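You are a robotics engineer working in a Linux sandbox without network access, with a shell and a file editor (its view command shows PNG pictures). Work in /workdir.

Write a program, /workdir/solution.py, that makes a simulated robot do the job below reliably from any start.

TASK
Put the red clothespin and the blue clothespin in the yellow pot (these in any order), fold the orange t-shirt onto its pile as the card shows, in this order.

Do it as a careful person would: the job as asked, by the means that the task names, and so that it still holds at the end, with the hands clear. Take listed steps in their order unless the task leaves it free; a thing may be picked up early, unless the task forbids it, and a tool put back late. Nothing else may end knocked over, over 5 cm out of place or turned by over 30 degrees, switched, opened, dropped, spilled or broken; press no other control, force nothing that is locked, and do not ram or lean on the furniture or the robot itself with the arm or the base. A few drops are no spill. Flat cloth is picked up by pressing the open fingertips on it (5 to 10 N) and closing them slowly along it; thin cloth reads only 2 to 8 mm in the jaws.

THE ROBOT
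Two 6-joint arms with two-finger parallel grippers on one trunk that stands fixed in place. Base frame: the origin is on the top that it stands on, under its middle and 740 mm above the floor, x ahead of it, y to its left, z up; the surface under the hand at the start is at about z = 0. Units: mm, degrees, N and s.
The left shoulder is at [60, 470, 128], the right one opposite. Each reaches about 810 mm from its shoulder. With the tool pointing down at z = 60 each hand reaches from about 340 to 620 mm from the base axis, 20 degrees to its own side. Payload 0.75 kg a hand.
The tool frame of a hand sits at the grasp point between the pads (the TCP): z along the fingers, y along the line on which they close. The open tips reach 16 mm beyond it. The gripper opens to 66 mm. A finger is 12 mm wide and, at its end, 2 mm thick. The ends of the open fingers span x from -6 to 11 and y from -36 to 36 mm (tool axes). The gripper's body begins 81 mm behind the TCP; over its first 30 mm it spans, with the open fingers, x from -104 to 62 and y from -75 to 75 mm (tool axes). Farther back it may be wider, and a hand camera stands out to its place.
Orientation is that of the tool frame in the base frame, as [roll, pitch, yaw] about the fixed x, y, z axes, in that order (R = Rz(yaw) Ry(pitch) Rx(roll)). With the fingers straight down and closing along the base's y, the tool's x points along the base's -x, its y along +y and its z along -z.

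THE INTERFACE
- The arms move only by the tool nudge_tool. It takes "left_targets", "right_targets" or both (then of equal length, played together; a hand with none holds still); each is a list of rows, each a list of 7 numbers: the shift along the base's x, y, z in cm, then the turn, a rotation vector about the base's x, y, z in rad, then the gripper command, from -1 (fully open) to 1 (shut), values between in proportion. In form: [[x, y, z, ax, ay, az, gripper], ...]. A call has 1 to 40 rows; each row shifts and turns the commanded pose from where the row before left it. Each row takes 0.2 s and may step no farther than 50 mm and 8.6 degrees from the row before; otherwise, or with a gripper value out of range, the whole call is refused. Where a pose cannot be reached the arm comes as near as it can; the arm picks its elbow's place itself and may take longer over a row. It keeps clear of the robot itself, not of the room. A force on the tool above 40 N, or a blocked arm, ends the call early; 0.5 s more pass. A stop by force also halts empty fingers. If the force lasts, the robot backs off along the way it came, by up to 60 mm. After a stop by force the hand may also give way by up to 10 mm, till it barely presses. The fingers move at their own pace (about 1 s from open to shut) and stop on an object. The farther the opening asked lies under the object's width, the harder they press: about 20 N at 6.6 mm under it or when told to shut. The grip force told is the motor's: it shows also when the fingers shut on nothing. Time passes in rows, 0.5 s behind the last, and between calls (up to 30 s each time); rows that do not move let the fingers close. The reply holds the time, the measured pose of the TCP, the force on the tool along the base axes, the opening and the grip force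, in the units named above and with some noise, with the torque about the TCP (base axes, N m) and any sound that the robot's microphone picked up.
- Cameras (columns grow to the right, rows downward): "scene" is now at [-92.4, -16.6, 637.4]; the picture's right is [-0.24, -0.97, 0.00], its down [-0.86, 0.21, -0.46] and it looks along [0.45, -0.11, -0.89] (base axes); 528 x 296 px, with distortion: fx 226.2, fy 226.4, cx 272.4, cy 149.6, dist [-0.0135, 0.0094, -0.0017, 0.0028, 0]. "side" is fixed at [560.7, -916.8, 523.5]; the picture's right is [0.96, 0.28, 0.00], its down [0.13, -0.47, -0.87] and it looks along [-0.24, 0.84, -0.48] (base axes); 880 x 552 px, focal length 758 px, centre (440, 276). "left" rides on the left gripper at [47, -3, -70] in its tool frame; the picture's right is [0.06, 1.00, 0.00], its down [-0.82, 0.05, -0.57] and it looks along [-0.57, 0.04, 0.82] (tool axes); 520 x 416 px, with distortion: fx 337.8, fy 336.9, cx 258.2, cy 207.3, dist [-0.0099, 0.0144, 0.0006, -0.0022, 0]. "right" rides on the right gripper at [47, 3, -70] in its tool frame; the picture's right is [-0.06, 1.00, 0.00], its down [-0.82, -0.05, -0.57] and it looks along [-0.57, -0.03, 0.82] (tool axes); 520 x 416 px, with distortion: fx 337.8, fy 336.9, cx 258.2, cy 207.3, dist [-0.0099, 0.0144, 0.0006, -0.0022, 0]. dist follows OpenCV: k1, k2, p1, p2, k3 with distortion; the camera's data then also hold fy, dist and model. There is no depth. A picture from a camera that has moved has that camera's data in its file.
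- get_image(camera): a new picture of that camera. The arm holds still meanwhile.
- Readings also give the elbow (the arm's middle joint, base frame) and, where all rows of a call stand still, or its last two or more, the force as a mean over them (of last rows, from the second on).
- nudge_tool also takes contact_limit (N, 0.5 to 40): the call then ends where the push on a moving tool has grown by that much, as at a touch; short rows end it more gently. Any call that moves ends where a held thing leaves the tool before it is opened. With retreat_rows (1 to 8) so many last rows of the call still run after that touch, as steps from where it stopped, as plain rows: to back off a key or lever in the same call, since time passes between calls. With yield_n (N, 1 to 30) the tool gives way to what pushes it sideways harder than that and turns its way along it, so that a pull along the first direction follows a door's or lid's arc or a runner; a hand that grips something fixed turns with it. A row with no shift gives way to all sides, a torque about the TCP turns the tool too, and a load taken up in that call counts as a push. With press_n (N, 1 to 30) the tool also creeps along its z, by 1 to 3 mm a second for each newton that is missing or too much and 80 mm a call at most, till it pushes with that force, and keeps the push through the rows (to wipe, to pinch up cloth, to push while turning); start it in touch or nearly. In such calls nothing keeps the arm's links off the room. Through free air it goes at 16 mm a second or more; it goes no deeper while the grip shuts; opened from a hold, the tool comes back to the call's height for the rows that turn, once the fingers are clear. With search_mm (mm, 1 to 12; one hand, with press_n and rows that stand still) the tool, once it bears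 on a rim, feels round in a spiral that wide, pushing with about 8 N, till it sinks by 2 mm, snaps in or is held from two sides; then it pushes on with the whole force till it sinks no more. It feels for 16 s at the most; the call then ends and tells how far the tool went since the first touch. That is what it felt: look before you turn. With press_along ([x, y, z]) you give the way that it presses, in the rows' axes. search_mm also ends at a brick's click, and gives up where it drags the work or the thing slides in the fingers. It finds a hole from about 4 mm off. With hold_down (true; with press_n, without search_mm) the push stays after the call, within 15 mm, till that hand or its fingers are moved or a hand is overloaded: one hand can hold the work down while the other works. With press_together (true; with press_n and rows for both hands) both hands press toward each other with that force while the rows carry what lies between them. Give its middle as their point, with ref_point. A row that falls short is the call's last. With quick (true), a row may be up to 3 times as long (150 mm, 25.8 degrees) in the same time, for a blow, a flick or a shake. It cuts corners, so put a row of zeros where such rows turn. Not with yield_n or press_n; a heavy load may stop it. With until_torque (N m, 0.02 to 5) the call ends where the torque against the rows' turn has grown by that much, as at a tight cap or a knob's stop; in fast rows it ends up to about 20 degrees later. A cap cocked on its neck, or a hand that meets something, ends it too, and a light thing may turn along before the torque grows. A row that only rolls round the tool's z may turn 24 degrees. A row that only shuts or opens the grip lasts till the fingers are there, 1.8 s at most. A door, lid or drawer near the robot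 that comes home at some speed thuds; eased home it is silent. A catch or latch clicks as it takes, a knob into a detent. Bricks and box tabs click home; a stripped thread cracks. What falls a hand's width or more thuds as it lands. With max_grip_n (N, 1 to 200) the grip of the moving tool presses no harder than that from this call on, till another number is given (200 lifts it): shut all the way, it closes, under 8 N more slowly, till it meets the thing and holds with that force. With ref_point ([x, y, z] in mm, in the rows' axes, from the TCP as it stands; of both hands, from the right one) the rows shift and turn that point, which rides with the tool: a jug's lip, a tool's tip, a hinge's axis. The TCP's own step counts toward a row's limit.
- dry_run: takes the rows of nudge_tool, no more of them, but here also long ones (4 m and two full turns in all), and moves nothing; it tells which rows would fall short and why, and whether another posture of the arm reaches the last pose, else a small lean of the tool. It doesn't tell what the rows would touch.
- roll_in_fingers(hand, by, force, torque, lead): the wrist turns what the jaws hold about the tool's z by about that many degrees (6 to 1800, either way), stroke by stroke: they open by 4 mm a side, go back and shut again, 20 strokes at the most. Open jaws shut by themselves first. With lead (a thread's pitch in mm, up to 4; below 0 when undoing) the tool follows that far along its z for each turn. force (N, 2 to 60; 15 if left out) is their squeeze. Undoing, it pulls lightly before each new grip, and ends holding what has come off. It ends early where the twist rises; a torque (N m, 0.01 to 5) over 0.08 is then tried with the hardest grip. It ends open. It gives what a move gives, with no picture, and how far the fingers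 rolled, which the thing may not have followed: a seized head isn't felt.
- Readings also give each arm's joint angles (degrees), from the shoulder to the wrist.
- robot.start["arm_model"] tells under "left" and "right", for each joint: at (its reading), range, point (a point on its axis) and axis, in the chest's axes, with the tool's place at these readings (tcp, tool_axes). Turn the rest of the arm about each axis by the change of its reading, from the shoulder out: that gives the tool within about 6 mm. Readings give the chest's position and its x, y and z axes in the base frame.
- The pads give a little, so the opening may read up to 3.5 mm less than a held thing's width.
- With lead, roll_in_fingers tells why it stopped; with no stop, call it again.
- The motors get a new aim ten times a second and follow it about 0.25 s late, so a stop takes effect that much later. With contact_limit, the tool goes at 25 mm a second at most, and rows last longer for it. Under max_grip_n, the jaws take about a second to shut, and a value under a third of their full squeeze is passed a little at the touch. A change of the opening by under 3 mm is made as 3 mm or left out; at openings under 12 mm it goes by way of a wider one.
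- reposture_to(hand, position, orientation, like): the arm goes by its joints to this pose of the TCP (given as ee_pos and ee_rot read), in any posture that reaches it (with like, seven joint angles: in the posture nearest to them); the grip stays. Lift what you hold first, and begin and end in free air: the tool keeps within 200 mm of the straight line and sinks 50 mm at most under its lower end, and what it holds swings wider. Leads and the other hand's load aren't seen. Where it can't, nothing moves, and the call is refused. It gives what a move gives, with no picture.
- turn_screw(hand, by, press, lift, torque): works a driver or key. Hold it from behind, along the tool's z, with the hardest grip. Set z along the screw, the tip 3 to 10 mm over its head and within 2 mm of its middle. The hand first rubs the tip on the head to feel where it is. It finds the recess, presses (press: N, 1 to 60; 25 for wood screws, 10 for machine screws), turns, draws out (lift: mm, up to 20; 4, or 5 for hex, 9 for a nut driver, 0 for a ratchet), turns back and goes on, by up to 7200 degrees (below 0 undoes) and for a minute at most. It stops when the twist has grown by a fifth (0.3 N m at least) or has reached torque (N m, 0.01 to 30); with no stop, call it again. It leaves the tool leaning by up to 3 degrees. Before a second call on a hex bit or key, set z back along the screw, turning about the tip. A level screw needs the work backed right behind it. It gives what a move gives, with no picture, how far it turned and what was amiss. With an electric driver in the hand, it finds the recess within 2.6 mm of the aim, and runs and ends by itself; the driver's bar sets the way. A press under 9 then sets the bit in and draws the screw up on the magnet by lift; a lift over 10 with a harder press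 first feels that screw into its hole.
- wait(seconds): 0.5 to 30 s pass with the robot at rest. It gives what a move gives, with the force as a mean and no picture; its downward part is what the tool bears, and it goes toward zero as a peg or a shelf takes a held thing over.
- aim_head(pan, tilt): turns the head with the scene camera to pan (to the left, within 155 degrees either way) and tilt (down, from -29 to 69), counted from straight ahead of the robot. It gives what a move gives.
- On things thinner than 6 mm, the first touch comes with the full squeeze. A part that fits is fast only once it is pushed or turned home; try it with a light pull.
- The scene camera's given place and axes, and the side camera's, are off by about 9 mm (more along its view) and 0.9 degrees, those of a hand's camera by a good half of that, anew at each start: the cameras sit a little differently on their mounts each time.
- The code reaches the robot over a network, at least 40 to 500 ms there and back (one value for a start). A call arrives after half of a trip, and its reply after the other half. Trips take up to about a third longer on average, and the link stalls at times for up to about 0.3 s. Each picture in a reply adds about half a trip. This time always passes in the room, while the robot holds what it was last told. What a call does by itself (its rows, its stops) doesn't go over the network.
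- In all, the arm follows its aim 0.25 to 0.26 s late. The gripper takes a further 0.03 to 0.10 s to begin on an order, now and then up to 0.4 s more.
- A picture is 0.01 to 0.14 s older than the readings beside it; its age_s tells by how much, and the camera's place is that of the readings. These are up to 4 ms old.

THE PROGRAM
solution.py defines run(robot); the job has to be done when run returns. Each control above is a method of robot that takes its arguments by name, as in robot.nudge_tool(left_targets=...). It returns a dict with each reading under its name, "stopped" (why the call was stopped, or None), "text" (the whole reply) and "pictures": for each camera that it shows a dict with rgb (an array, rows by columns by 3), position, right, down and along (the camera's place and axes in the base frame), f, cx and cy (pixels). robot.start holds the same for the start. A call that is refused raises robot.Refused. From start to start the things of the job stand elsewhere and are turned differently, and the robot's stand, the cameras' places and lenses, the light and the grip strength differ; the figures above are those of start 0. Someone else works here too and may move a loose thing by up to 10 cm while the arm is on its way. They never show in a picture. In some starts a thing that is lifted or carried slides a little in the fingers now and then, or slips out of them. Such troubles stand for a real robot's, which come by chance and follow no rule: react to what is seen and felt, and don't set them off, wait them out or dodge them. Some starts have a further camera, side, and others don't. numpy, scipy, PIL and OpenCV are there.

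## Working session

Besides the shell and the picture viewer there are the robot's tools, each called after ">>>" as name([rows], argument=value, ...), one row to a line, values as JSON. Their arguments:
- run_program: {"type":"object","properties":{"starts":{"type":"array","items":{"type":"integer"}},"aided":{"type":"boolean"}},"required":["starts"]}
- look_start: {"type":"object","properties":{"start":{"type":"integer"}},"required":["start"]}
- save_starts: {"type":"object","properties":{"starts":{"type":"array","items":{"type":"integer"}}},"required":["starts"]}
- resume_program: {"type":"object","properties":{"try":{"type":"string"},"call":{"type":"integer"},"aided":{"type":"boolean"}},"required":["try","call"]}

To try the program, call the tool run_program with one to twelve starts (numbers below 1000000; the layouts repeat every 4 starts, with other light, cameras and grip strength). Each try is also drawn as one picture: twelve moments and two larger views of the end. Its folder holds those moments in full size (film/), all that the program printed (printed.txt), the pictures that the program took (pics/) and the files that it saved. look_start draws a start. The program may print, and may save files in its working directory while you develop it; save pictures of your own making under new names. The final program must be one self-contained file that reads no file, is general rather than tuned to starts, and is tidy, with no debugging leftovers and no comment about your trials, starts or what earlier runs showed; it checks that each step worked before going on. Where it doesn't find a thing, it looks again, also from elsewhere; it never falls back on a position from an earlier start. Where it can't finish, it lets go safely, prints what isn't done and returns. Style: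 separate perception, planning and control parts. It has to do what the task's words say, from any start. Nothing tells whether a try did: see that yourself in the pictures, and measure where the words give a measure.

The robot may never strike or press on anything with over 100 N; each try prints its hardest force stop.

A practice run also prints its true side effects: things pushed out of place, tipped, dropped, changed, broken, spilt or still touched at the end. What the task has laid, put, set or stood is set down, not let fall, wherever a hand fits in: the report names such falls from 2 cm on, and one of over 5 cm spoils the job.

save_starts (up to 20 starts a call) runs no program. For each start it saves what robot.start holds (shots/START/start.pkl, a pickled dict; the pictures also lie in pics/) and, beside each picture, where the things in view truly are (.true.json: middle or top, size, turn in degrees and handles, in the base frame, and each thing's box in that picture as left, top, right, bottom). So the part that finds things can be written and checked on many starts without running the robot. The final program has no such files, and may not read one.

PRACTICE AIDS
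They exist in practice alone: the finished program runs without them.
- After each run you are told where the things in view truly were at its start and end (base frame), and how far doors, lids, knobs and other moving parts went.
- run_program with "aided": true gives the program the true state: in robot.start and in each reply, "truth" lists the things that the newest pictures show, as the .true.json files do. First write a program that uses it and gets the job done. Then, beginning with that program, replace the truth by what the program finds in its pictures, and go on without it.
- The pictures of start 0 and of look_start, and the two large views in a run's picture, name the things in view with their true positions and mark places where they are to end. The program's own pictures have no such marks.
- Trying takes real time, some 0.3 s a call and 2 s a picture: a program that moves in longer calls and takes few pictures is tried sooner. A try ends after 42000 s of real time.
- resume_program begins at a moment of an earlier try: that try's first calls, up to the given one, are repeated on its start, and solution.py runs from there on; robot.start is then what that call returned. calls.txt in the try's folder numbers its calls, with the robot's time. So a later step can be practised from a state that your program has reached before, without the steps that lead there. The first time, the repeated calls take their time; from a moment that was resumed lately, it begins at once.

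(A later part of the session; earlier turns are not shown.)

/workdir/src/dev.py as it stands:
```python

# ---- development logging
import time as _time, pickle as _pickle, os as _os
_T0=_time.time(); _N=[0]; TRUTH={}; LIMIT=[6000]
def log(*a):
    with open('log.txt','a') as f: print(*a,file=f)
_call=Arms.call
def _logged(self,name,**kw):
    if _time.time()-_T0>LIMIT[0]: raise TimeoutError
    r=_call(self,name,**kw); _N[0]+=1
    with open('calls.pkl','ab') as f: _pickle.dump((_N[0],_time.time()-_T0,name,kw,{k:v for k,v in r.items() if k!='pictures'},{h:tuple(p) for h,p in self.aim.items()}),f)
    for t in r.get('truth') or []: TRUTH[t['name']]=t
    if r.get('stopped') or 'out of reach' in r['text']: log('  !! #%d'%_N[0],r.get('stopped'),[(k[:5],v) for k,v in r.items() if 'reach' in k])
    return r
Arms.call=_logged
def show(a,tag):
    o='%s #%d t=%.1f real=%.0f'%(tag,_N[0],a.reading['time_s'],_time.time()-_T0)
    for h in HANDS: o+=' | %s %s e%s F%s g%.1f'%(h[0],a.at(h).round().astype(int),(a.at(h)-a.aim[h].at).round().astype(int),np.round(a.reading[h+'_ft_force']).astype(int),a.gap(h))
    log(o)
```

```bash
cd /workdir && cat p/3planning.py
```

```text
# ================================================================ planning: the arms' reach

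HANDS = ('left', 'right')
SIDE = {'left': 1., 'right': -1.}
OTHER = {'left': 'right', 'right': 'left'}
SHOULDER = {hand: np.array([60., 470. * SIDE[hand], 128.]) for hand in HANDS}
UPPER_ARM, FOREARM, HAND = 306., 300., 216.
TIP = 16.           # the fingertips lie this far beyond the TCP
OPENING = 66.
ROLL_RANGE = 166.
UPRIGHT = np.zeros(2)

Pose = namedtuple('Pose', 'at turn gap', defaults=(None,) * 3)      # at: the point between the fingertips
Grasp = namedtuple('Grasp', 'at yaw gap lean height', defaults=(UPRIGHT, 18.))


def leaned(turn, lean):
    """Swings the fingertips toward a level vector, by as many degrees as it is long."""
    return spun(point(-turned(lean), 0) * math.pi / 180) @ turn


def orient(yaw, lean=UPRIGHT):
    """Fingers down, closing across the heading yaw; then leaned."""
    return leaned(spun(UP * math.radians(yaw)) @ np.diag([-1., 1., -1.]), lean)


def yaw_of(turn):
    return heading(turn[:, 1]) - 90


def outward(hand, at):
    return unit(at[:2] - SHOULDER[hand][:2])


def joints(hand, at, turn):
    """Elbow-up joint angles: base, shoulder, elbow, forearm roll, wrist pitch, tool roll."""
    wrist = at - HAND * turn[:, 2] - SHOULDER[hand]
    span = norm(wrist)
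    if not 150 < span < UPPER_ARM + FOREARM - 4:
        return None
    line = math.atan2(math.hypot(*wrist[:2]), wrist[2])
    upper = line - math.acos((UPPER_ARM ** 2 + span ** 2 - FOREARM ** 2) / (2 * UPPER_ARM * span))
    fore = line + math.acos((FOREARM ** 2 + span ** 2 - UPPER_ARM ** 2) / (2 * FOREARM * span))
    base = heading(wrist)
    ahead = compass(base)
    forearm = np.array([point(ahead * math.cos(fore), -math.sin(fore)), point(turned(ahead), 0),
                        point(ahead * math.sin(fore), math.cos(fore))])
    tool = forearm @ turn
    shoulder = math.degrees(upper) - 11.3
    return np.array([base, shoulder, math.degrees(fore) - shoulder, heading((tool[0, 2], -tool[1, 2])),
                     math.degrees(math.acos(min(1., max(-1., tool[2, 2])))), heading((-tool[2, 0], -tool[2, 1]))])


def slack(hand, at, turn):
    """Degrees left before a joint's end, a straight elbow or a straight wrist."""
    angles = joints(hand, at, turn)
    if angles is None:
        return -90.
    _, shoulder, elbow, roll, pitch, _ = angles
    return min(70 - shoulder, shoulder + 100, elbow - 34, 170 - elbow, 160 - abs(roll), pitch - 14, 125 - pitch)


def tool_roll(hand, pose):
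    angles = joints(hand, pose.at, pose.turn)
    return 0. if angles is None else angles[5]


def unwound(hand, before, pose):
    """The pose, rolled back as far as it would wind the wrist past its end."""
    start = tool_roll(hand, before)
    roll = start + wrap(tool_roll(hand, pose) - start)
    excess = roll - np.clip(roll, -ROLL_RANGE, ROLL_RANGE)
    return pose._replace(turn=pose.turn @ spun(UP * math.radians(excess)))


def reaching(hand, at, turn, way=None):
    """The turn, leaned along a way no farther than the arm needs to get there."""
    way = outward(hand, at) if way is None else way
    best, most = turn, slack(hand, at, turn)
    for degrees in [*range(2, 110, 2), *range(-2, -40, -2)]:
        if most > 5:
            break
        tried = leaned(turn, way * degrees)
        left = slack(hand, at, tried)
        if left > most + .5:
            best, most = tried, left
    return best


def stance(hand, xy, z, yaw, lean=UPRIGHT, gap=None):
    """A pose within reach; what lean the reach asks for keeps both fingertips level, if it can."""
    at = point(xy, z)
    share = compass(yaw) @ outward(hand, at)
    turn = reaching(hand, at, orient(yaw, lean), compass(yaw) * np.sign(share) if abs(share) > .7 else None)
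    return Pose(at, turn if slack(hand, at, turn) > 5 else reaching(hand, at, orient(yaw, lean)), gap)


def parked(hand):
    """Out of the head camera's sight of the top's middle, pot and pile."""
    return Pose(np.array([200., 400. * SIDE[hand], 285.]), orient(-40 * SIDE[hand]), OPENING)


def yaw_for(hand, at, closing):
    """The yaw at which the jaws close along a direction, with the wrist least rolled."""
    ahead = heading(outward(hand, at))
    return ahead + wrap(heading(closing) + 90 - ahead, 180)


def grasp_along(hand, at, closing, gap, **more):
    return Grasp(at, yaw_for(hand, at, closing), gap, **more)


def can_pinch(hand, at, edge, reach=660.):
    return 175 < norm(at - SHOULDER[hand][:2]) < reach and at[0] < edge - 12 and norm(at) > 95


# ================================================================ planning: spreading the shirt

HEM_HAND, COLLAR_HAND = 'left', 'right'
DIAGONAL = 460.     # between the grasps on a hem corner and on the opposite sleeve
SLACK_SPAN = 345.
STRETCH = .021      # share of its length by which the cloth gives for each newton
HEAP_AREA = 46000.
SURE_FIT = 480.

# How the shirt is held by two hands: their distance, how far it hangs down from them, the y of the
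# hem hand, and for each hand the x at which it lets go and how much higher it goes than the other.
Drape = namedtuple('Drape', 'span depth hem_y ends lifts')


def free_lane(pot, pile):
    """The y range that pot and pile leave free."""
    return -300. if pot is None else pot.corners()[:, 1].max(), pile.corners()[:, 1].min() - 10


def heap_grasp(mask, edge, pile):
    """A hand and a place well inside the cloth, as near to the top's middle as may be."""
    depth = cv2.distanceTransform(mask.astype(np.uint8), cv2.DIST_L2, 5) * CELL
    merit = np.minimum(depth, 60) - .15 * np.linalg.norm(GRID - (280, -40), axis=-1)
    merit[~mask | (GRID[..., 0] > edge - 25) | (np.linalg.norm(GRID, axis=-1) < 100)] = -1e3
    at = GRID[np.unravel_index(merit.argmax(), merit.shape)]
    hand = COLLAR_HAND if can_pinch(COLLAR_HAND, at, edge, 620) else HEM_HAND
    return hand, Grasp(at, heading(outward(hand, at)), OPENING, height=40. + PILE_HEIGHT * (pile.beyond(at) < 30))


def tip_grasp(hand, tip, inward):
    """One finger beyond the tip and one on the cloth, or one on either side where that keeps them level."""
    far = norm(tip - SHOULDER[hand][:2]) > 575
    if far and abs(inward @ outward(hand, tip)) > .7:
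        return grasp_along(hand, tip + inward * 22, turned(inward), 50.)
    return grasp_along(hand, tip + inward * 12, inward, 50.)


def stray_grasp(mask, edge):
    """For cloth of unknown shape: a hand and the tip that lies farthest ahead, most often a hem corner."""
    for hand in HANDS:
        tip, inward = tip_of(mask, lambda points: points[:, 0] - [1e3 * (not can_pinch(hand, at, edge, 690)) for at in points])
        if can_pinch(hand, tip, edge, 690):
            return hand, tip_grasp(hand, tip, inward)
    raise Trouble('the t-shirt lies out of reach')


def hang_pose(hand, z=540.):
    xy = np.array([370., -65. * SIDE[hand]])
    return stance(hand, xy, z, heading(outward(hand, xy)))


def trail_way(hand, length, lane, to_the_end):
    """Lays the hanging shirt down so that its lowest tip ends alone, where the other hand reaches it."""
    top = np.clip(length + 15, 220, 540)
    xy = np.array([165., np.clip(190. * SIDE[hand], lane[0] + 80, lane[1] - 80)])
    heights = [max(top - 250, 60)] + [45] * to_the_end
    return [hang_pose(hand, top)] + [stance(hand, xy, z, heading(outward(hand, xy))) for z in heights]


def sleeve_grasp(fit, side):
    """On a sleeve's upper edge, a little beyond the shoulder seam; None unless that lies flat and free."""
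    uv = 182 * side, 350
    at, overlap = fit.place(*uv), fit.overlap(*uv)
    if fit.score < SURE_FIT or fit.seen('sleeve', side) < .6 or overlap > -5 or fit.crease.depth(at) < 70:
        return None
    out = fit.way(*uv, (.55 * side, .84))
    if overlap > -40:
        return grasp_along(COLLAR_HAND, at + 6 * out, out, 34.)
    far = norm(at - SHOULDER[COLLAR_HAND][:2]) > 575
    return grasp_along(COLLAR_HAND, at, out if far else fit.way(*uv, (.94 * side, .34)), 44.)


def hem_grasp(mask, fit, side):
    """On a hem corner that lies flat and free, or is drawn out to a tip at the crease; else None."""
    uv = 156 * side, 0
    corner = fit.place(*uv)
    flat = fit.crease.depth(corner) > 70
    out, within = (fit.way(*uv, (.7 * side, -.7)), 45) if flat else (unit(corner - fit.place(0, 200)), 100)
    tip, inward = tip_of(mask, lambda points: points @ out - 1e3 * (np.linalg.norm(points - corner, axis=1) > within))
    if fit.score < SURE_FIT or norm(tip - corner) > within or flat and fit.overlap(143 * side, 16) > -15:
        return None
    if flat and norm(tip - SHOULDER[HEM_HAND][:2]) < 600:
        return grasp_along(HEM_HAND, tip + fit.way(*uv, (-11 * side, 14)), fit.way(*uv, (1, 0)), 44.)
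    return tip_grasp(HEM_HAND, tip, inward)


def side_grasps(mask, fit, edge):
    """A hem corner and the sleeve of the same side, if the hands that are to hold them reach them."""
    for side in (1, -1):
        grasps = {HEM_HAND: hem_grasp(mask, fit, side), COLLAR_HAND: sleeve_grasp(fit, side)}
        if all(grasp and can_pinch(hand, grasp.at, edge) for hand, grasp in grasps.items()):
            line = grasps[COLLAR_HAND].at - grasps[HEM_HAND].at
            if 280 < norm(line) < 400 and abs(wrap(heading(line) + 90)) < 75:
                return grasps
    return None


def corner_grasp(mask, fit, edge):
    """A sleeve for the collar hand or a hem corner for the hem hand; the shirt then hangs by a diagonal."""
    sides = sorted((1, -1), key=lambda side: -fit.place(156 * side, 0)[0])
    options = [(COLLAR_HAND, sleeve_grasp(fit, side)) for side in sides]
    options += [(HEM_HAND, hem_grasp(mask, fit, side)) for side in sides]
    return next(((hand, grasp) for hand, grasp in options if grasp and can_pinch(hand, grasp.at, edge, 685)), None)


def diagonal_drape(span, lane):
    hem_y = min(max(DIAGONAL / 2, lane[0] + 35 + DIAGONAL), lane[1] - 20) - (DIAGONAL - span) / 2
    return Drape(span, 320., hem_y, dict.fromkeys(HANDS, 135.), dict.fromkeys(HANDS, 0.))


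def side_drape(grasps, lane):
    span = np.clip(norm(grasps[HEM_HAND].at - grasps[COLLAR_HAND].at) + 10, 342, 356)
    hem_y = min(max(200., lane[0] + 12 + SHIRT_LENGTH), lane[1] - 15) - 14
    return Drape(span, 405., hem_y, {HEM_HAND: 98., COLLAR_HAND: 68.}, {HEM_HAND: 0., COLLAR_HAND: 50.})


def drape_y(hand, drape):
    return drape.hem_y - drape.span * (hand != HEM_HAND)


def hanging_pose(hand, yaw, drape, edge):
    return stance(hand, (edge + 45, drape_y(hand, drape)), drape.depth + drape.lifts[hand] / 2, yaw)


def raising_ways(held, drape, edge):
    """Lifts the shirt by both hands and hangs it beyond the top's edge."""
    line = (held[HEM_HAND].at - held[COLLAR_HAND].at)[:2]
    swing = wrap(90 - heading(line))
    middle = ((held[HEM_HAND].at + held[COLLAR_HAND].at)[:2] / 2 + (edge - 110, drape.hem_y - drape.span / 2)) / 2
    ways = {}
    for hand, (at, turn, _) in held.items():
        yaw = yaw_of(turn)
        between = middle + compass(heading(line) + .7 * swing) * SIDE[hand] * min(norm(line), drape.span) / 2
        hanging = hanging_pose(hand, yaw + swing, drape, edge)
        ways[hand] = [stance(hand, at, max(at[2], 60), yaw), stance(hand, between, .55 * drape.depth, yaw + .7 * swing),
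                      stance(hand, hanging.at - (105, 5 * SIDE[hand], 0), hanging.at[2], yaw + swing), hanging]
    return ways


def laying_ways(held, drape, edge):
    """Draws the hanging shirt back over the top's edge, which smooths it."""
    ways = {}
    for hand, pose in held.items():
        y, lift, low = drape_y(hand, drape), drape.lifts[hand], .53 * drape.depth
        ways[hand] = [stance(hand, (x, y - inward * SIDE[hand]), z, yaw_of(pose.turn)) for x, inward, z in (
            (edge + 50, 0, low + lift), (edge - 60 - .6 * lift, 0, .46 * low + .9 * lift),
            (edge - 200 - .8 * lift, 0, 44 + .4 * lift), (drape.ends[hand], 4, 16))]
    return ways


def lies_flat(fit, held):
    """Spread out, with the hem on the hem hand's side and both hands on the near edge."""
    hem, sleeve = (fit.frame.local(held[hand].at[:2]) for hand in (HEM_HAND, COLLAR_HAND))
    parts = fit.seen('hem', 1, (156, 0)), fit.seen('side', 1), fit.seen('sleeve', 1), fit.seen('shoulder', 1)
    return (abs(wrap(heading(fit.frame.up) + 90)) < 12 and min(parts) > .75 and abs(fit.frame.scale - 1.02) < .055
            and -165 < hem[0] < -105 and -10 < hem[1] < 50 and -205 < sleeve[0] < -120 and 315 < sleeve[1] < 385)


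# ================================================================ planning: folding

HEM_HALF, CHEST_HALF = 82., 89.     # half widths of the folded shirt; the hem, which ends beneath, is the narrower
FOLDED = Box(np.zeros(2), AHEAD, 217., 178.)
STRIP_ROWS = np.arange(50., 331., 20.)

Fold = namedtuple('Fold', 'ends height leans backward')     # leans: each hand's own; backward: added on the way


def half_width(v):
    return np.interp(v, (20, 350), (HEM_HALF, CHEST_HALF))


def strip_misses(mask, frame):
    """By how much, along u, the near and the far edge miss the fold lines, in each row."""
    rows = [edges_at(mask, frame, v) for v in STRIP_ROWS]
    if None in rows:
        raise Trouble('the t-shirt is no longer where it was laid')
    return np.array(rows).T - np.outer((-1, 1), half_width(STRIP_ROWS))


def aligned(frame, misses):
    slope, offset = np.polyfit(STRIP_ROWS, misses, 1)
    return Frame(frame.place(offset, 0), unit(frame.way(slope, 1)), frame.scale)


def side_fold(frame, held, side):
    """Takes the held edge to its mirror image across that side's fold line."""
    ends = {}
    for hand, pose in held.items():
        u, v = frame.local(pose.at[:2])
        ends[hand] = frame.place(2 * side * (half_width(v) + 2) - u, v)
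    return Fold(ends, 17., dict.fromkeys(HANDS, UPRIGHT), 30.)


def hem_fold(mask, frame):
    """Each hand takes one folded edge by the hem, with all its layers; returns the grasps and the fold."""
    near, far = edges_at(mask, frame, 25)
    grasps, ends = {}, {}
    for hand, edge, out in ((HEM_HAND, near, -1), (COLLAR_HAND, far, 1)):
        grasps[hand] = grasp_along(hand, frame.place(edge - 12 * out, 22), frame.across, 50.,
                                   lean=-8 * out * frame.across, height=22.)
        ends[hand] = frame.place(out * ((far - near) / 2 - 9), 325)
    return grasps, Fold(ends, 34., {hand: grasp.lean for hand, grasp in grasps.items()}, 0.)


def fold_ways(held, fold):
    """Half an ellipse from each hand to its end, the hand leaning back from what it lays down."""
    ways = {}
    for hand, (at, turn, _) in held.items():
        travel = fold.ends[hand] - at[:2]
        ways[hand] = [stance(hand, at[:2] + travel * (1 - math.cos(math.pi * part)) / 2,
                             12 + (fold.height - 12) * part + .39 * norm(travel) * math.sin(math.pi * part),
                             yaw_of(turn), fold.leans[hand] - unit(travel) * fold.backward * part)
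                      for part in np.arange(1, 7) / 6]
    return ways


def misfit(mask, box, wanted):
    """By how much a patch's box differs from a size, and how far the patch sticks out of its box."""
    return (max(abs(box.length - wanted.length), abs(box.width - wanted.width)),
            float(box.beyond(rim_of(mask)[0]).max()))


# ================================================================ planning: onto the pile

PILE_DOCK = np.array([295., 162.])
CARRY_HALF = 62.    # half the distance between the hands on the folded end
CARRY_LEAN = 20.

Push = namedtuple('Push', 'hand touch inward travel')


def carry_pair(middle, z, yaw, lean=UPRIGHT):
    """Both hands side by side, leaned apart so that their bodies clear each other."""
    return {hand: stance(hand, middle + SIDE[hand] * CARRY_HALF * compass(yaw), z, yaw,
                         lean - SIDE[hand] * CARRY_LEAN * compass(yaw)) for hand in HANDS}


def packet_grasps(packet):
    """The folded end, with one finger of each hand scooping under it. The packet's axis points to the collar."""
    middle, across = packet.middle - packet.axis * (packet.length / 2 - 9), turned(packet.axis)
    return {hand: Grasp(middle + SIDE[hand] * CARRY_HALF * across, heading(across), 54.,
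                        20 * packet.axis - SIDE[hand] * (CARRY_LEAN - 2) * across, 34.) for hand in HANDS}


def packet_ways(packet, pile):
    """Lifts the folded end, turns the chest to the robot and draws the shirt over the pile's near edge."""
    start, yaw = packet.middle - packet.axis * (packet.length / 2 - 9), heading(turned(packet.axis))
    top, last_yaw = packet.length + 27, heading(turned(pile.axis))
    lifted, before = start + 60 * packet.axis, pile.middle - 176 * pile.axis
    raising = [carry_pair(start + 25 * packet.axis, 90, yaw), carry_pair(lifted, 190, yaw), carry_pair(lifted, top, yaw)]
    raising += [carry_pair(lifted + (before - lifted) * part, top, yaw + (last_yaw - yaw) * part)
                for part in (.25, .5, .75, 1)]
    laying = [carry_pair(pile.middle + along * pile.axis, PILE_HEIGHT + z, last_yaw, -lean * pile.axis)
              for along, z, lean in ((-151, top - 40, 0), (-91, 140, 10), (4, 80, 25), (packet.length / 2 - 19, 22, 40))]
    return [{hand: [pair[hand] for pair in pairs] for hand in HANDS} for pairs in (raising, laying)]


def pile_push(pile, goal):
    """The push on a long side that slides the pile toward a goal, as far as one hand gets it."""
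    sideways = turned(pile.axis) @ (goal - pile.middle)
    inward = turned(pile.axis) * math.copysign(1, sideways)
    way = inward + pile.axis * np.clip(pile.axis @ (goal - pile.middle) / abs(sideways), -.3, .3)
    touch = pile.middle - way * (pile.width / 2 + 4)
    if sideways > 0 and touch[1] < 130:
        return Push('right', touch, inward, way * min(sideways, (170 - touch[1]) / way[1]))
    return Push('left', touch, inward, way * abs(sideways))
```

```bash
cd /workdir && cat p/4control.py
```

```text
# ================================================================ control

ROW_TIME = .2
EMPTY, FIRM = .1, 1.3       # what shut fingers read with nothing in them, and at least with a good hold on cloth


class Arms:
    """Both arms and the head; keeps track of the commanded poses."""

    def __init__(self, robot):
        self.robot = robot
        self.reading = robot.start
        self.aim = {hand: Pose(self.at(hand), self.turn(hand), OPENING) for hand in HANDS}

    def turn(self, hand):
        return Rotation.from_euler('xyz', self.reading[hand + '_ee_rot'], degrees=True).as_matrix()

    def at(self, hand):
        return np.array(self.reading[hand + '_ee_pos'], float) + TIP * self.turn(hand)[:, 2]

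    def gap(self, hand):
        return self.reading[hand + '_finger_gap']

    def holds(self, hand, least=EMPTY):
        return self.aim[hand].gap == 0 and self.gap(hand) > least

    def held(self):
        return {hand: self.aim[hand]._replace(at=self.at(hand)) for hand in HANDS}

    def pull(self):
        """How hard the hands are drawn toward each other, with the joints' friction."""
        return (self.reading['right_ft_force'][1] - self.reading['left_ft_force'][1]) / 2

    def call(self, name, **arguments):
        try:
            reply = getattr(self.robot, name)(**arguments)
        except self.robot.Refused as refusal:
            raise Trouble(f'{name} was refused: {refusal}')
        if 'left_ee_pos' in reply:
            self.reading = reply
        return reply

    def picture(self, camera):
        return self.call('get_image', camera=camera)['pictures'][camera]

    @staticmethod
    def leg(starts, goals, speed, spin):
        """The poses, one row apart, by which the hands reach their goals together."""
        def between(start, goal, part):
            return Pose(start.at + (goal.at - start.at) * part,
                        spun(twist_between(start.turn, goal.turn) * part) @ start.turn, goal.gap)

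        def rows(olds, news):
            most = 1e-3
            for hand in goals:
                old, new = olds[hand], news[hand]
                step = new.at - old.at - TIP * (new.turn - old.turn)[:, 2]
                most = max(most, norm(step) / speed, math.degrees(norm(twist_between(old.turn, new.turn))) / spin)
            return most / ROW_TIME

        fine = 3 * math.ceil(rows(starts, goals))
        path = [starts]
        for part in np.arange(1, fine + 1) / fine:
            poses = {hand: between(starts[hand], goals[hand], part) for hand in goals}
            path.append({hand: unwound(hand, path[-1][hand], pose._replace(turn=reaching(hand, pose.at, pose.turn)))
                         for hand, pose in poses.items()})
        spent = np.cumsum([0] + [rows(old, new) for old, new in zip(path, path[1:])])
        count = math.ceil(spent[-1])
        places = np.interp(np.arange(1, count + 1) / count, spent / spent[-1], range(fine + 1))
        return [{hand: between(path[index][hand], path[index + 1][hand], place - index) for hand in goals}
                for place, index in zip(places, np.minimum(places.astype(int), fine - 1))]

    def move(self, ways, speed=240., spin=42., **options):
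        """Moves through lists of poses, in which a None keeps that value; raises if it is cut short."""
        if speed > 240 or spin > 42:
            options['quick'] = True
        poses = [{hand: self.aim[hand] for hand in ways}]
        for index in range(max(map(len, ways.values()))):
            goals = {hand: Pose(*(old if new is None else new for old, new in
                                  zip(poses[-1][hand], way[index] if index < len(way) else Pose())))
                     for hand, way in ways.items()}
            poses += self.leg(poses[-1], goals, speed, spin)
        for first in range(1, len(poses), 40):
            self.play(poses[first:first + 40], options)

    def play(self, poses, options):
        targets = {}
        for hand in poses[0]:
            track = [self.aim[hand]] + [pose[hand] for pose in poses]
            targets[hand + '_targets'] = [
                [*((new.at - old.at - TIP * (new.turn - old.turn)[:, 2]) / 10).tolist(),
                 *twist_between(old.turn, new.turn).tolist(), float(np.clip(1 - 2 * new.gap / OPENING, -1, 1))]
                for old, new in zip(track, track[1:])]
        reply = self.call('nudge_tool', **targets, **options)
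        fault = reply['stopped'] or ('a pose was out of reach' if 'out of reach' in reply['text'] else None)
        for hand, pose in poses[-1].items():
            self.aim[hand] = Pose(self.at(hand), self.turn(hand), pose.gap) if fault or 'press_n' in options else pose
        if fault:
            raise Trouble(fault)

    def settle(self, goals, within=3.):
        """Takes out what the soft joints leave between the fingertips and their goals."""
        misses = {hand: goal - self.at(hand) for hand, goal in goals.items()}
        ways = {hand: [Pose(self.aim[hand].at + np.clip(miss, -25, 25))]
                for hand, miss in misses.items() if np.abs(miss).max() > within}
        if ways:
            self.move(ways)

    def park(self, hands=HANDS):
        """Opens the fingers, rises clear of the top's things and goes out of sight."""
        ways = {}
        for hand in hands:
            at = self.aim[hand].at
            pulled_in = 60 if norm(at - SHOULDER[hand]) > 560 else 0
            ways[hand] = [Pose(point(at[:2] - pulled_in * outward(hand, at), max(at[2], 140))), parked(hand)]
        self.move(ways, speed=300, spin=70)

    def try_pinch(self, grasps, tries):
        """Presses the open fingertips on cloth and shuts them; tries again where they come up empty."""
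        press = {'press_n': 7., 'press_along': [0, 0, -1]}
        for attempt in range(tries):
            self.move({hand: [stance(hand, grasp.at, z, grasp.yaw, grasp.lean, grasp.gap)
                              for z in (grasp.height + (40 if attempt else 110), grasp.height + 30, grasp.height)]
                       for hand, grasp in grasps.items()}, spin=60)
            self.settle({hand: point(grasp.at, grasp.height) for hand, grasp in grasps.items()})
            for _ in range(3):
                self.move({hand: [Pose()] * 5 for hand in grasps}, **press)
                if all(self.at(hand)[2] < grasp.height - 10 for hand, grasp in grasps.items()):
                    break
            self.move({hand: [Pose(gap=0)] for hand in grasps}, **press)
            grasps = {hand: grasp._replace(gap=min(grasp.gap + 10, OPENING))
                      for hand, grasp in grasps.items() if not self.holds(hand, FIRM)}
            if not grasps:
                return True
            press['press_n'] += 1.5
        return False

    def pinch(self, grasps):
        if not self.try_pinch(grasps, 3):
            raise Trouble('the fingers found no cloth')

    def grab(self, hand, grasp):
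        """Takes the upper folds of a heap; tells whether it got any."""
        self.move({hand: [stance(hand, grasp.at, grasp.height + z, grasp.yaw, gap=grasp.gap) for z in (130, 0)]
                         + [Pose(gap=0)]}, spin=60)
        return self.holds(hand, FIRM)

    def carry(self, ways, **options):
        self.move(ways, **options)
        if not all(map(self.holds, ways)):
            raise Trouble('what was held slipped out')

    def let_go(self, hands, gap=30., aside=np.zeros(3)):
        """Opens a little, draws the fingers out from the cloth and parks."""
        self.move({hand: [Pose(gap=gap), Pose(self.aim[hand].at + aside),
                          Pose(self.aim[hand].at + aside + 25 * UP - 70 * self.aim[hand].turn[:, 2])] for hand in hands})
        self.park(hands)

    def set_down(self, y):
        """Lays what the hands still hold on the top, around a y."""
        holding = [hand for hand in HANDS if self.aim[hand].gap == 0]
        idle = [hand for hand in HANDS if hand not in holding]
        if idle:
            self.move({hand: [Pose(gap=OPENING)] for hand in idle})
            self.park(idle)
        if holding:
            ways = {}
            for hand in holding:
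                xy = np.array([220., y + (90. if len(holding) == 2 else 30.) * SIDE[hand]])
                yaw = heading(outward(hand, xy))
                ways[hand] = [Pose(self.aim[hand].at + 60 * UP), stance(hand, xy, 130, yaw), stance(hand, xy, 40, yaw)]
            self.move(ways, speed=180)
            self.let_go(holding)

    def push(self, hand, touch, inward, travel):
        """Slides a thing along the top with the open fingers' ends, leaned so that they meet it low down."""
        yaw, lean, z = yaw_for(hand, touch, turned(inward)), 32 * inward, 9.
        start = touch - 30 * inward
        self.move({hand: [stance(hand, start, height, yaw, lean, OPENING) for height in (140, z + 15)]}, spin=60)
        self.settle({hand: point(start, z)})
        z += self.aim[hand].at[2] - self.at(hand)[2]
        self.move({hand: [stance(hand, touch + travel * part, z, yaw, lean) for part in (0, .5, 1)]}, speed=100)
        self.move({hand: [stance(hand, touch + travel - back * inward, height, yaw, lean)
                          for back, height in ((25, z + 8), (40, 150))]})
        self.park([hand])
```

```bash
cd /workdir && cat p/5task.py
```

```text
# ================================================================ the job

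class Job:
    """Looks, has the steps planned and done, and checks each of them."""

    def __init__(self, robot):
        self.arms = Arms(robot)
        self.camera = ()
        self.edge = None
        self.pile = None
        self.pile_home = None   # set while the pile is away from it

    # ---------------------------------------------------------------- looking

    def look(self):
        return Scene(View(self.arms.picture('scene'), *self.camera), self.edge)

    def find(self, what, finder):
        """A scene and what the finder sees in it; if need be the head is turned for another look."""
        for pan, tilt in ((None, None), (0, 60), (-25, 55), (25, 55)):
            if pan is not None:
                self.arms.call('aim_head', pan=pan, tilt=tilt)
            scene = self.look()
            found = finder(scene)
            if pan:
                self.arms.call('aim_head', pan=0, tilt=60)
            if found is not None:
                return scene, found
        raise Trouble(f'{what} is not in sight')

    def shirt(self, *heights):
        return self.find('the t-shirt', lambda scene: scene.shirt(*heights))

    def calibrate(self):
        """Shows the head camera the fingertips at some places, to learn how it sits on its mount."""
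        arms = self.arms
        arms.call('aim_head', pan=0, tilt=60)
        arms.move({hand: [Pose(point(arms.at(hand)[:2] - 60 * outward(hand, arms.at(hand)), max(arms.at(hand)[2], 200))),
                          parked(hand)] for hand in HANDS}, spin=60)
        picture = arms.picture('scene')
        view = View(picture)
        heap = Scene(view).shirt(70)
        tips, pixels = [], []
        for x, y in ((170, 320), (130, 190), (255, 215), (385, 185)):
            spots = {hand: np.array([x, y * SIDE[hand]]) for hand in HANDS}
            spots = {hand: spot for hand, spot in spots.items()
                     if heap is None or np.linalg.norm(GRID[heap] - spot, axis=1).min() > 40}
            if not spots:
                continue
            aways = {hand: unit(spot - view.eye[:2]) for hand, spot in spots.items()}
            arms.move({hand: [stance(hand, spot, z, heading(aways[hand]), -22 * aways[hand], 0.) for z in (140, 72)]
                       for hand, spot in spots.items()}, speed=300, spin=70)
            shown = View(arms.picture('scene'))
            for hand in spots:
                pixel = find_fingertips(shown, arms.at(hand), arms.turn(hand))
                if pixel is not None:
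                    tips.append(arms.at(hand))
                    pixels.append(pixel)
            arms.move({hand: [Pose(arms.aim[hand].at + 70 * UP)] for hand in spots}, speed=300)
        arms.park()
        if len(tips) < 3:
            raise Trouble('the fingertips were not seen')
        self.camera = fit_camera(picture, np.array(tips), np.array(pixels))
        self.edge = self.look().edge

    # ---------------------------------------------------------------- the clothespins

    def pick_pin(self, hand, colour, pin):
        """Returns the yaw and the height at which the pin was gripped."""
        arms = self.arms
        for _ in range(3):
            yaw = yaw_for(hand, pin.middle, turned(pin.axis))
            arms.move({hand: [stance(hand, pin.middle - 22 * compass(yaw), z, yaw, gap=46.) for z in (116, 46)]}, spin=60)
            seen = Scene(View(arms.picture(hand)), self.edge).pin(colour, 13)
            if seen is None:
                raise Trouble(f'the {colour} clothespin is no longer there')
            pin, before = seen, pin
            if norm(pin.middle - before.middle) < 30:
                break
        yaw = yaw_for(hand, pin.middle, turned(pin.axis))
        arms.move({hand: [stance(hand, pin.middle - (arms.at(hand) - arms.aim[hand].at)[:2], 32, yaw)]})
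        arms.settle({hand: point(pin.middle, 30)}, 2)
        arms.move({hand: [Pose(arms.aim[hand].at - 25 * UP)]}, speed=100)
        arms.settle({hand: point(pin.middle, 5)})
        arms.move({hand: [Pose(gap=0)]}, max_grip_n=14)
        if not 7 < arms.gap(hand) < 26:
            arms.move({hand: [Pose(gap=46.)]})
            raise Trouble(f'the {colour} clothespin was missed')
        return yaw, arms.at(hand)[2]

    def put_pin(self, colour, aside):
        arms = self.arms
        scene, pot = self.find('the pot', Scene.pot)
        inside = pot.beyond(GRID) < 4
        if scene.pin(colour, within=~inside) is None and self.pin_in_pot(colour, pot):
            return
        _, pin = self.find(f'the {colour} clothespin', lambda scene: scene.pin(colour, within=~inside))
        hand = min(HANDS, key=lambda hand: max(norm(at - SHOULDER[hand][:2]) for at in (pin.middle, pot.middle)))
        yaw, height = self.pick_pin(hand, colour, pin)
        arms.carry({hand: [Pose(arms.aim[hand].at + 58 * UP)]}, speed=160)
        for _ in range(3):
            along = pot.facing(compass(yaw)).axis
            spot = pot.middle + aside * turned(along)
            arms.carry({hand: [stance(hand, spot, 66, heading(along))]}, speed=160)
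            seen = self.look().pot()
            if seen is None or abs(seen.length * seen.width / (pot.length * pot.width) - 1) > .2:
                break
            if norm(seen.middle - pot.middle) < 15:
                break
            pot = seen
        arms.settle({hand: point(spot, 62)}, 2)
        arms.carry({hand: [Pose(arms.aim[hand].at + (height + 12 - arms.at(hand)[2]) * UP)]}, speed=100)
        arms.settle({hand: point(spot, height + 6)}, 2)
        arms.move({hand: [Pose(gap=arms.gap(hand) + 9), Pose(arms.aim[hand].at + 80 * UP)]}, max_grip_n=200)
        arms.park([hand])
        if not self.pin_in_pot(colour, self.find('the pot', Scene.pot)[1]):
            raise Trouble(f'the {colour} clothespin is not seen in the pot')

    def pin_in_pot(self, colour, pot):
        """Looks into the pot from above with a hand's camera."""
        hand = min(HANDS, key=lambda hand: norm(pot.middle - SHOULDER[hand][:2]))
        way = unit(pot.middle)
        self.arms.move({hand: [stance(hand, pot.middle - 10 * way, 150, heading(way), -20 * way)]}, spin=60)
        scene = Scene(View(self.arms.picture(hand)), self.edge)
        self.arms.park([hand])
        return area(scene.footprint(colour, 14) & ((scene.pot() or pot).beyond(GRID) < 4)) > 400

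    # ---------------------------------------------------------------- spreading the shirt

    def unfold(self, hand, at_corner, lane):
        """Takes the lowest tip, hand after hand, until the shirt is held by a diagonal, and lays it out."""
        arms = self.arms
        for turn in range(6):
            arms.carry({hand: [Pose(arms.aim[hand].at + 100 * UP), hang_pose(hand)]}, spin=50)
            length = self.look().hanging_length(arms.at(hand))
            ready = at_corner and length > 430 - 10 * turn
            arms.carry({hand: trail_way(hand, length, lane, not ready)}, speed=220, spin=50)
            held, other = arms.at(hand)[:2], OTHER[hand]
            if not ready:
                arms.let_go([hand], 50.)
            tip, inward = tip_of(self.shirt(4)[1], lambda points: points @ compass(-58 * SIDE[hand]))
            if not can_pinch(other, tip, self.edge, 700) or ready and norm(tip - held) < 190:
                raise Trouble('the lowest tip lies out of reach')
            arms.pinch({other: tip_grasp(other, tip, inward)})
            if ready:
                return self.lay_by_diagonal(lane)
            hand, at_corner = other, True
        raise Trouble('the t-shirt does not come loose')

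    def lay_by_diagonal(self, lane):
        """Draws the hands apart, eases off by what the cloth is stretched, and lays it down."""
        arms = self.arms
        arms.carry(raising_ways(arms.held(), diagonal_drape(SLACK_SPAN, lane), self.edge), speed=220)
        slack, drape = arms.pull(), diagonal_drape(DIAGONAL, lane)
        arms.carry({hand: [hanging_pose(hand, yaw_of(arms.aim[hand].turn), drape, self.edge)] for hand in HANDS})
        drape = diagonal_drape(DIAGONAL / (1 + STRETCH * max(arms.pull() - slack - 1, 0)), lane)
        arms.carry(laying_ways(arms.held(), drape, self.edge), speed=190)
        arms.let_go(HANDS)

    def lay_by_side(self, grasps, lane):
        """Turns the shirt over like a page and draws it flat; the hands keep their hold."""
        arms, drape = self.arms, side_drape(grasps, lane)
        arms.pinch(grasps)
        arms.carry(raising_ways(arms.held(), drape, self.edge), speed=220)
        arms.carry(laying_ways(arms.held(), drape, self.edge), speed=190)

    def take_up(self, mask, fit, lane):
        """Lifts the shirt by the best place that offers, and lays it out anew."""
        arms = self.arms
        if area(mask) < HEAP_AREA:
            hand, grasp = heap_grasp(mask, self.edge, self.pile)
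            if arms.grab(hand, grasp):
                return self.unfold(hand, False, lane)
            arms.let_go([hand])
        hand, grasp = corner_grasp(mask, fit, self.edge) or stray_grasp(mask, self.edge)
        arms.pinch({hand: grasp})
        self.unfold(hand, True, lane)

    def spread(self):
        """Brings the shirt flat and face down; returns its frame while the hands still hold its near edge."""
        laid = 0
        for _ in range(12):
            scene, mask = self.shirt(4)
            fit, lane = fit_shirt(mask), free_lane(scene.pot(), self.pile)
            grasps = side_grasps(mask, fit, self.edge)
            if grasps is None:
                self.take_up(mask, fit, lane)
                continue
            self.lay_by_side(grasps, lane)
            laid += 1
            scene, mask = self.shirt(4)
            fit = fit_shirt(mask)
            if (lies_flat(fit, self.arms.held()) and not scene.shows_print(fit.frame)
                    and scene.wrinkles(fit.frame) < 4 + laid):
                return fit.frame
            self.arms.let_go(HANDS)
        raise Trouble('the t-shirt does not come to lie flat')

    # ---------------------------------------------------------------- folding

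    def fold(self, fold):
        """Carries what the hands hold over to the fold's ends and lets go; returns the shirt's patch."""
        arms = self.arms
        way = unit(fold.ends[HEM_HAND] - arms.at(HEM_HAND)[:2])
        arms.carry(fold_ways(arms.held(), fold), speed=140)
        arms.settle({hand: point(end, fold.height) for hand, end in fold.ends.items()}, 4)
        arms.let_go(HANDS, 16., point(18 * way, 14))
        return self.shirt(2, 12)[1]

    def fold_up(self):
        """Spreads and folds the shirt; returns its box, whose axis points to the collar."""
        arms = self.arms
        frame = self.spread()
        mask = self.fold(side_fold(frame, arms.held(), -1))
        fit = fit_shirt(mask)
        grasps = side_grasps(mask, fit, self.edge)
        if grasps is None or fit.frame.up @ frame.up < .97 or np.abs(strip_misses(mask, fit.frame)[0]).max() > 25:
            raise Trouble('the near side did not fold in')
        arms.pinch(grasps)
        frame = aligned(fit.frame, strip_misses(self.shirt(2, 12)[1], fit.frame)[0])
        mask = self.fold(side_fold(frame, arms.held(), 1))
        frame = aligned(frame, strip_misses(mask, frame).mean(0))
        if np.abs(strip_misses(mask, frame)).max() > 25:
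            raise Trouble('the far side did not fold in')
        grasps, fold = hem_fold(mask, frame)
        arms.pinch(grasps)
        mask = self.fold(fold)
        packet = box_of(mask).facing(frame.up)
        if max(misfit(mask, packet, FOLDED)) > 45:
            raise Trouble('the hem did not fold up squarely')
        return packet

    # ---------------------------------------------------------------- the pile

    def track_pile(self):
        """Takes the pile's place from a picture, unless cloth that hangs over it hides its outline."""
        scene = self.look()
        for box in (scene.pile(), scene.stack(self.pile)):
            if box and max(abs(box.length - self.pile.length), abs(box.width - self.pile.width)) < 30:
                self.pile = self.pile._replace(middle=box.middle, axis=box.axis)
                return

    def slide_pile(self, goal, within):
        for _ in range(5):
            self.track_pile()
            if abs(turned(self.pile.axis) @ (goal - self.pile.middle)) < within:
                return
            push = pile_push(self.pile, goal)
            self.arms.push(*push)
            self.pile = self.pile._replace(middle=self.pile.middle + push.travel)
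        raise Trouble('the pile does not slide')

    def lay_on_pile(self, packet):
        arms = self.arms
        self.pile = self.find('the pile', Scene.pile)[1]
        self.pile_home = self.pile.middle
        clear = packet.corners()[:, 1].max() + 55 + self.pile.width / 2
        self.slide_pile(np.array([PILE_DOCK[0], max(PILE_DOCK[1], clear)]), 22)
        pile = self.pile
        packet = box_of(self.shirt(4, 16)[1]).facing(packet.axis)
        arms.pinch(packet_grasps(packet))
        raising, laying = packet_ways(packet, pile)
        arms.carry(raising, speed=170)
        arms.carry(laying, speed=130)
        arms.let_go(HANDS, 30., point(30 * pile.axis, 8))
        mask = self.shirt(PILE_HEIGHT + 4, PILE_HEIGHT + 16)[1]
        return mask, pile

    def put_pile_back(self):
        if self.pile_home is not None:
            self.slide_pile(self.pile_home, 18)
            self.pile_home = None

    def do_shirt(self):
        self.pile = self.pile or self.find('the pile', Scene.pile)[1]
        self.lay_on_pile(self.fold_up())

    # ---------------------------------------------------------------- all of it

    def insist(self, step, tries):
        """Tells whether a step worked within so many tries; after each that fails, the hands let go."""
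        for _ in range(tries):
            try:
                step()
                return True
            except Trouble as trouble:
                print('trouble:', trouble)
                self.recover()
        return False

    def recover(self):
        for _ in range(3):
            try:
                self.arms.set_down(0. if self.pile_home is None else -90.)
                return self.put_pile_back()
            except Trouble as trouble:
                print('trouble:', trouble)

    def do(self):
        """Returns what is left undone."""
        self.insist(self.calibrate, 2)
        undone = [f'the {colour} clothespin is not in the pot' for colour, aside in (('blue', 16), ('red', -16))
                  if not self.insist(lambda: self.put_pin(colour, aside), 4)]
        if not self.insist(self.do_shirt, 6):
            undone.append('the t-shirt is not folded on its pile')
        if not self.insist(self.put_pile_back, 2):
            undone.append('the pile is not back in its place')
        return undone


def run(robot):
    undone = Job(robot).do()
    print('Not done: ' + '; '.join(undone) if undone else 'Done.')
```

```bash
cd /workdir && cat p/dev.py mkp.sh l2.sh lg.py; cat tmp/l3.py
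```

```text
# ---- development logging
import time as _time, pickle as _pickle, functools as _ft
_T0=_time.time(); _N=[0]; TRUTH={}; LIMIT=[5400]; LOCAL=[False]; _A=[None]
class Stop(Exception): pass
def fmt(x):
    if isinstance(x,np.ndarray): return 'mask%d'%area(x) if x.dtype==bool else str(np.round(x).astype(int).tolist()).replace(' ','')
    if isinstance(x,Fit): return 'fit %d o%s up%d s%.3f'%(x.score,fmt(x.frame.origin),heading(x.frame.up),x.frame.scale)
    if isinstance(x,Box): return 'box(%s %d %dx%d)'%(fmt(x.middle),heading(x.axis),x.length,x.width)
    if isinstance(x,Grasp): return 'G(%s y%d g%d)'%(fmt(x.at),x.yaw,x.gap)
    if isinstance(x,dict): return '{'+' '.join('%s:%s'%(k[0],fmt(v)) for k,v in x.items())+'}'
    if isinstance(x,(tuple,list)): return '('+' '.join(map(fmt,x))+')'
    if isinstance(x,(float,np.floating)): return '%.0f'%x
    return str(x)[:40]
def log(*a):
    with open('log.txt','a') as f: print('#%d t%.0f r%d'%(_N[0],_A[0].reading['time_s'],(_time.time()-_T0)/60),*[x if isinstance(x,str) else fmt(x) for x in a],file=f)
_call=Arms.call
def _logged(self,name,**kw):
    _A[0]=self; LOCAL[0]='setbox' in vars(type(self.robot))
    if _time.time()-_T0>LIMIT[0]: raise Stop
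    r=_call(self,name,**kw); _N[0]+=1
    with open('calls.pkl','ab') as f: _pickle.dump((_N[0],_time.time()-_T0,name,kw,{k:v for k,v in r.items() if k!='pictures'},{h:tuple(p) for h,p in self.aim.items()}),f)
    for t in r.get('truth') or []: TRUTH[t['name']]=t
    if r.get('stopped') or 'out of reach' in r['text']: log('  !!',str(r.get('stopped')),str([(k[:5],v) for k,v in r.items() if 'reach' in k]),hands())
    return r
Arms.call=_logged
def hands():
    a=_A[0]; return ' | '.join('%s %s e%s L%d g%.1f'%(h[0],fmt(a.at(h)),fmt(a.at(h)-a.aim[h].at+1e-9),math.degrees(math.acos(-a.turn(h)[2,2])),a.gap(h)) for h in HANDS if norm(a.at(h)-parked(h).at)>40)
def snap(*cams):
    a=_A[0]
    if LOCAL[0]: return
    for c in cams:
        if c!='side' or 'side' in a.robot.start['pictures']: a.picture(c)
def truth():
    t=TRUTH.get('orange t-shirt')
    return '' if not t else 'T%s open %.2f top %d'%(fmt(np.array(t['own_corners']+[t['neck']])[:,:2]),t['lies_open'],t['top_z'])
def watch(owner,name,after=None,before=None):
    old=getattr(owner,name) if owner else globals()[name]
    def new(*a,**k):
        if before: before(*a,**k)
        r=old(*a,**k)
        if after: after(r,*a,**k)
        return r
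    setattr(owner,name,new) if owner else globals().__setitem__(name,new)
watch(None,'fit_shirt',lambda r,m:log(r,m,truth()))
watch(Scene,'wrinkles',lambda r,*a:log('wrinkles %.1f'%r))
watch(Arms,'pull',lambda r,*a:log('pull %.1f'%r))
watch(Arms,'carry',lambda r,a,w,**k:snap('side') if len(w)>1 else 0)
watch(None,'lies_flat',lambda r,f,m:log('flat',r,[f.frame.local(p.at[:2]) for p in m.values()],'%.1f %.1f %.1f %.1f'%(f.seen('hem',1,(156,0)),f.seen('side',1),f.seen('sleeve',1),f.seen('shoulder',1))))
watch(Scene,'shows_print',lambda r,*a:log('print',r))
watch(None,'fit_camera',lambda r,p,t,q:log('camera',r[0],len(t),'res %.1f'%np.abs(View(p,*r).pixels(t)-q).mean()))
watch(Scene,'hanging_length',lambda r,*a:log('hang',r,hands(),truth()))
watch(Arms,'try_pinch',lambda r,a,g,n:(log('pinched',r,hands()),snap(*g)),lambda a,g,n:log('pinch',g))
watch(Arms,'push',lambda r,a,*p:log('push',p))
watch(Arms,'let_go',None,lambda a,h,*r:log('let go',hands()))
watch(Job,'fold',lambda r,*a:snap('side'))
watch(Job,'track_pile',lambda r,j:log('pile',j.pile,[np.array(TRUTH[n]['centre'][:2]+[TRUTH[n]['yaw']-90]) for n in TRUTH if 'folded' in n]))
watch(None,'strip_misses',lambda r,m,f:log('strip',r[:,[0,4,7,10,14]],f.origin,heading(f.up),truth()))
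watch(None,'misfit',lambda r,m,b,w:log('misfit',b,r,truth()))
watch(Job,'pick_pin',lambda r,j,h,c,p:log('pin',c,p,r,hands()))
watch(Job,'pin_in_pot',lambda r,j,c,p:log('in pot',c,r,p,[np.array(TRUTH[n]['centre']) for n in ('pot',c+' clothespin') if n in TRUTH]))
watch(Job,'recover',None,lambda j:(log('RECOVER',hands()),LIMIT.__setitem__(0,min(LIMIT[0],7200))))
watch(Job,'lay_on_pile',lambda r,j,p:(misfit(r[0],box_of(r[0]).facing(r[1].axis),r[1]),log('on pile',r[1],'beyond %.0f'%r[1].beyond(rim_of(r[0])[0]).max()),snap('side')))
def extend(t): LIMIT[0]=max(LIMIT[0],t)
watch(Job,'lay_by_side',None,lambda *a:extend(7200))
watch(Job,'fold',None,lambda *a:extend(9000))
watch(Job,'lay_on_pile',None,lambda *a:extend(10200))
def print(*a,_p=print,**k):
    if 'file' in k: return _p(*a,**k)
    log('>>',*a)
_put=Job.put_pin
Job.put_pin=lambda j,*a: None if LOCAL[0] else _put(j,*a)
_run=run
def run(robot):
    try: _run(robot)
    except Stop: log('TIME')
#!/bin/bash
# mkp.sh [extra files]: builds solution.py from p/
cd /workdir; cat p/[1-5]*.py "$@" > ${OUT:-solution.py}
#!/bin/bash
# l2.sh kind seedA seedB : two local runs side by side
cd /workdir; (timeout 560 ./py tmp/l1.py $1 $2 > tmp/o$2.txt 2>&1) & timeout 560 ./py tmp/l1.py $1 $3 > tmp/o$3.txt 2>&1; wait; tail -n 4 tmp/o$2.txt tmp/o$3.txt | cut -c1-600
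import sys,re,glob
run=sys.argv[1]
for d in sorted(glob.glob(f'runs/{run}_start*'),key=lambda s:int(s.split('start')[1])):
    if sys.argv[2:] and d.split('start')[1] not in sys.argv[2:]: continue
    o=[]
    for l in open(d+'/log.txt'):
        w=l.split(); n=w[0][1:]; t=' '.join(w[3:])
        if t.startswith('camera'): o.append('cam'+w[-3]+'/'+w[-1])
        elif t.startswith('fit'): o.append('\n   #%s %s F%s/%s op%s'%(n,w[1],w[4],w[6],re.search(r'open (\S+)',t)[1] if 'open' in t else ''))
        elif t.startswith('hang'):
            m=re.search(r'T(\S+)',t); o.append('H'+w[5]+w[4])
        elif t.startswith('pinch {'): o.append('P'+''.join(re.findall(r'([lr]):G',t)))
        elif t.startswith('pinched False'): o.append('MISS')
        elif t.startswith(('flat','print')): o.append(w[3]+w[4][0])
        elif t.startswith(('>>','!!')): o.append('['+t[:70]+']')
        elif t.startswith('TIME'): o.append('TIME'+w[1])
        elif t.startswith(('the ','misfit','on pile')): o.append('\n      #'+n+' '+t.split(' T[')[0])
    print(d.split('_')[1],' '.join(o))
# kinematic smoke test of the later stages, cloth switched off
import sys,os; sys.path.insert(0,'/workdir')
import loc,numpy as np
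import robot as RB, cloth as C
for seed in map(int,sys.argv[1:]):
    out=f'/workdir/loc/{seed}'; r=RB.Robot(seed,out=out,aided=True,state=(205,-10,-90,False),noise=0.3); os.chdir(out)
    m=loc.load('/workdir/solution.py'); run=C.J.run; C.J.run=lambda n:None
    job=m.Job(r); job.calibrate(); job.pile=job.find('pile',m.Scene.pile)[1]
    m.Arms.holds=lambda s,h: s.aim[h].gap==0
    sc,mask=job.shirt(4); fit=m.fit_shirt(mask); lane=m.free_lane(sc.pot(),job.pile); fr=fit.frame
    def stage(n): print(seed,n,'t%.0f'%r.t,[w for w in r.warn if 'presses' not in w[1]][:6]); r.warn.clear()
    stage('cal')
    job.arms.grab(*m.heap_grasp(mask,job.edge,job.pile))
    for h in ('right','left'):
        job.arms.aim[h]=job.arms.aim[h]._replace(gap=0); m.Scene.hanging_length=lambda *a:480.
        job.hang(h,lane); o=m.OTHER[h]; g=m.tip_grasp(o,np.array([335.,-25*m.SIDE[h]]),m.compass(122*m.SIDE[h])); job.arms.pinch({o:g}); stage('hang '+h)
    job.drape({'left':m.Grasp(0,m.heading(m.outward('left',job.arms.at('left'))),0),'right':g},m.diagonal_drape(500,lane)); stage('diag')
    g=m.side_grasps(mask,fit,job.edge); job.arms.pinch(g); job.drape(g,m.side_drape(g,lane)); stage('side')
    body=m.drawn(fr.place(np.array([(-156,0),(156,0),(156,400),(-156,400)])))
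    job.fold(m.near_fold(body,fr)); stage('near')
    job.fold(m.far_fold(fr)); stage('far')
    body=m.drawn(fr.place(np.array([(-85,0),(85,0),(92,420),(-92,420)])))
    job.fold(m.hem_fold(body,fr)); stage('hem')
    body=m.drawn(fr.place(np.array([(-88,195),(88,195),(92,420),(-92,420)])))
    job.shirt=lambda *a:(None,body); C.X[:C.N,2]=-500
    job.lay_on_pile(m.box_of(body).facing(fr.up)); stage('pile'); print(np.round(r.pile))
    job.put_pile_back(); stage('back'); print(np.round(r.pile))
    C.J.run=run; os.chdir('/workdir')
```

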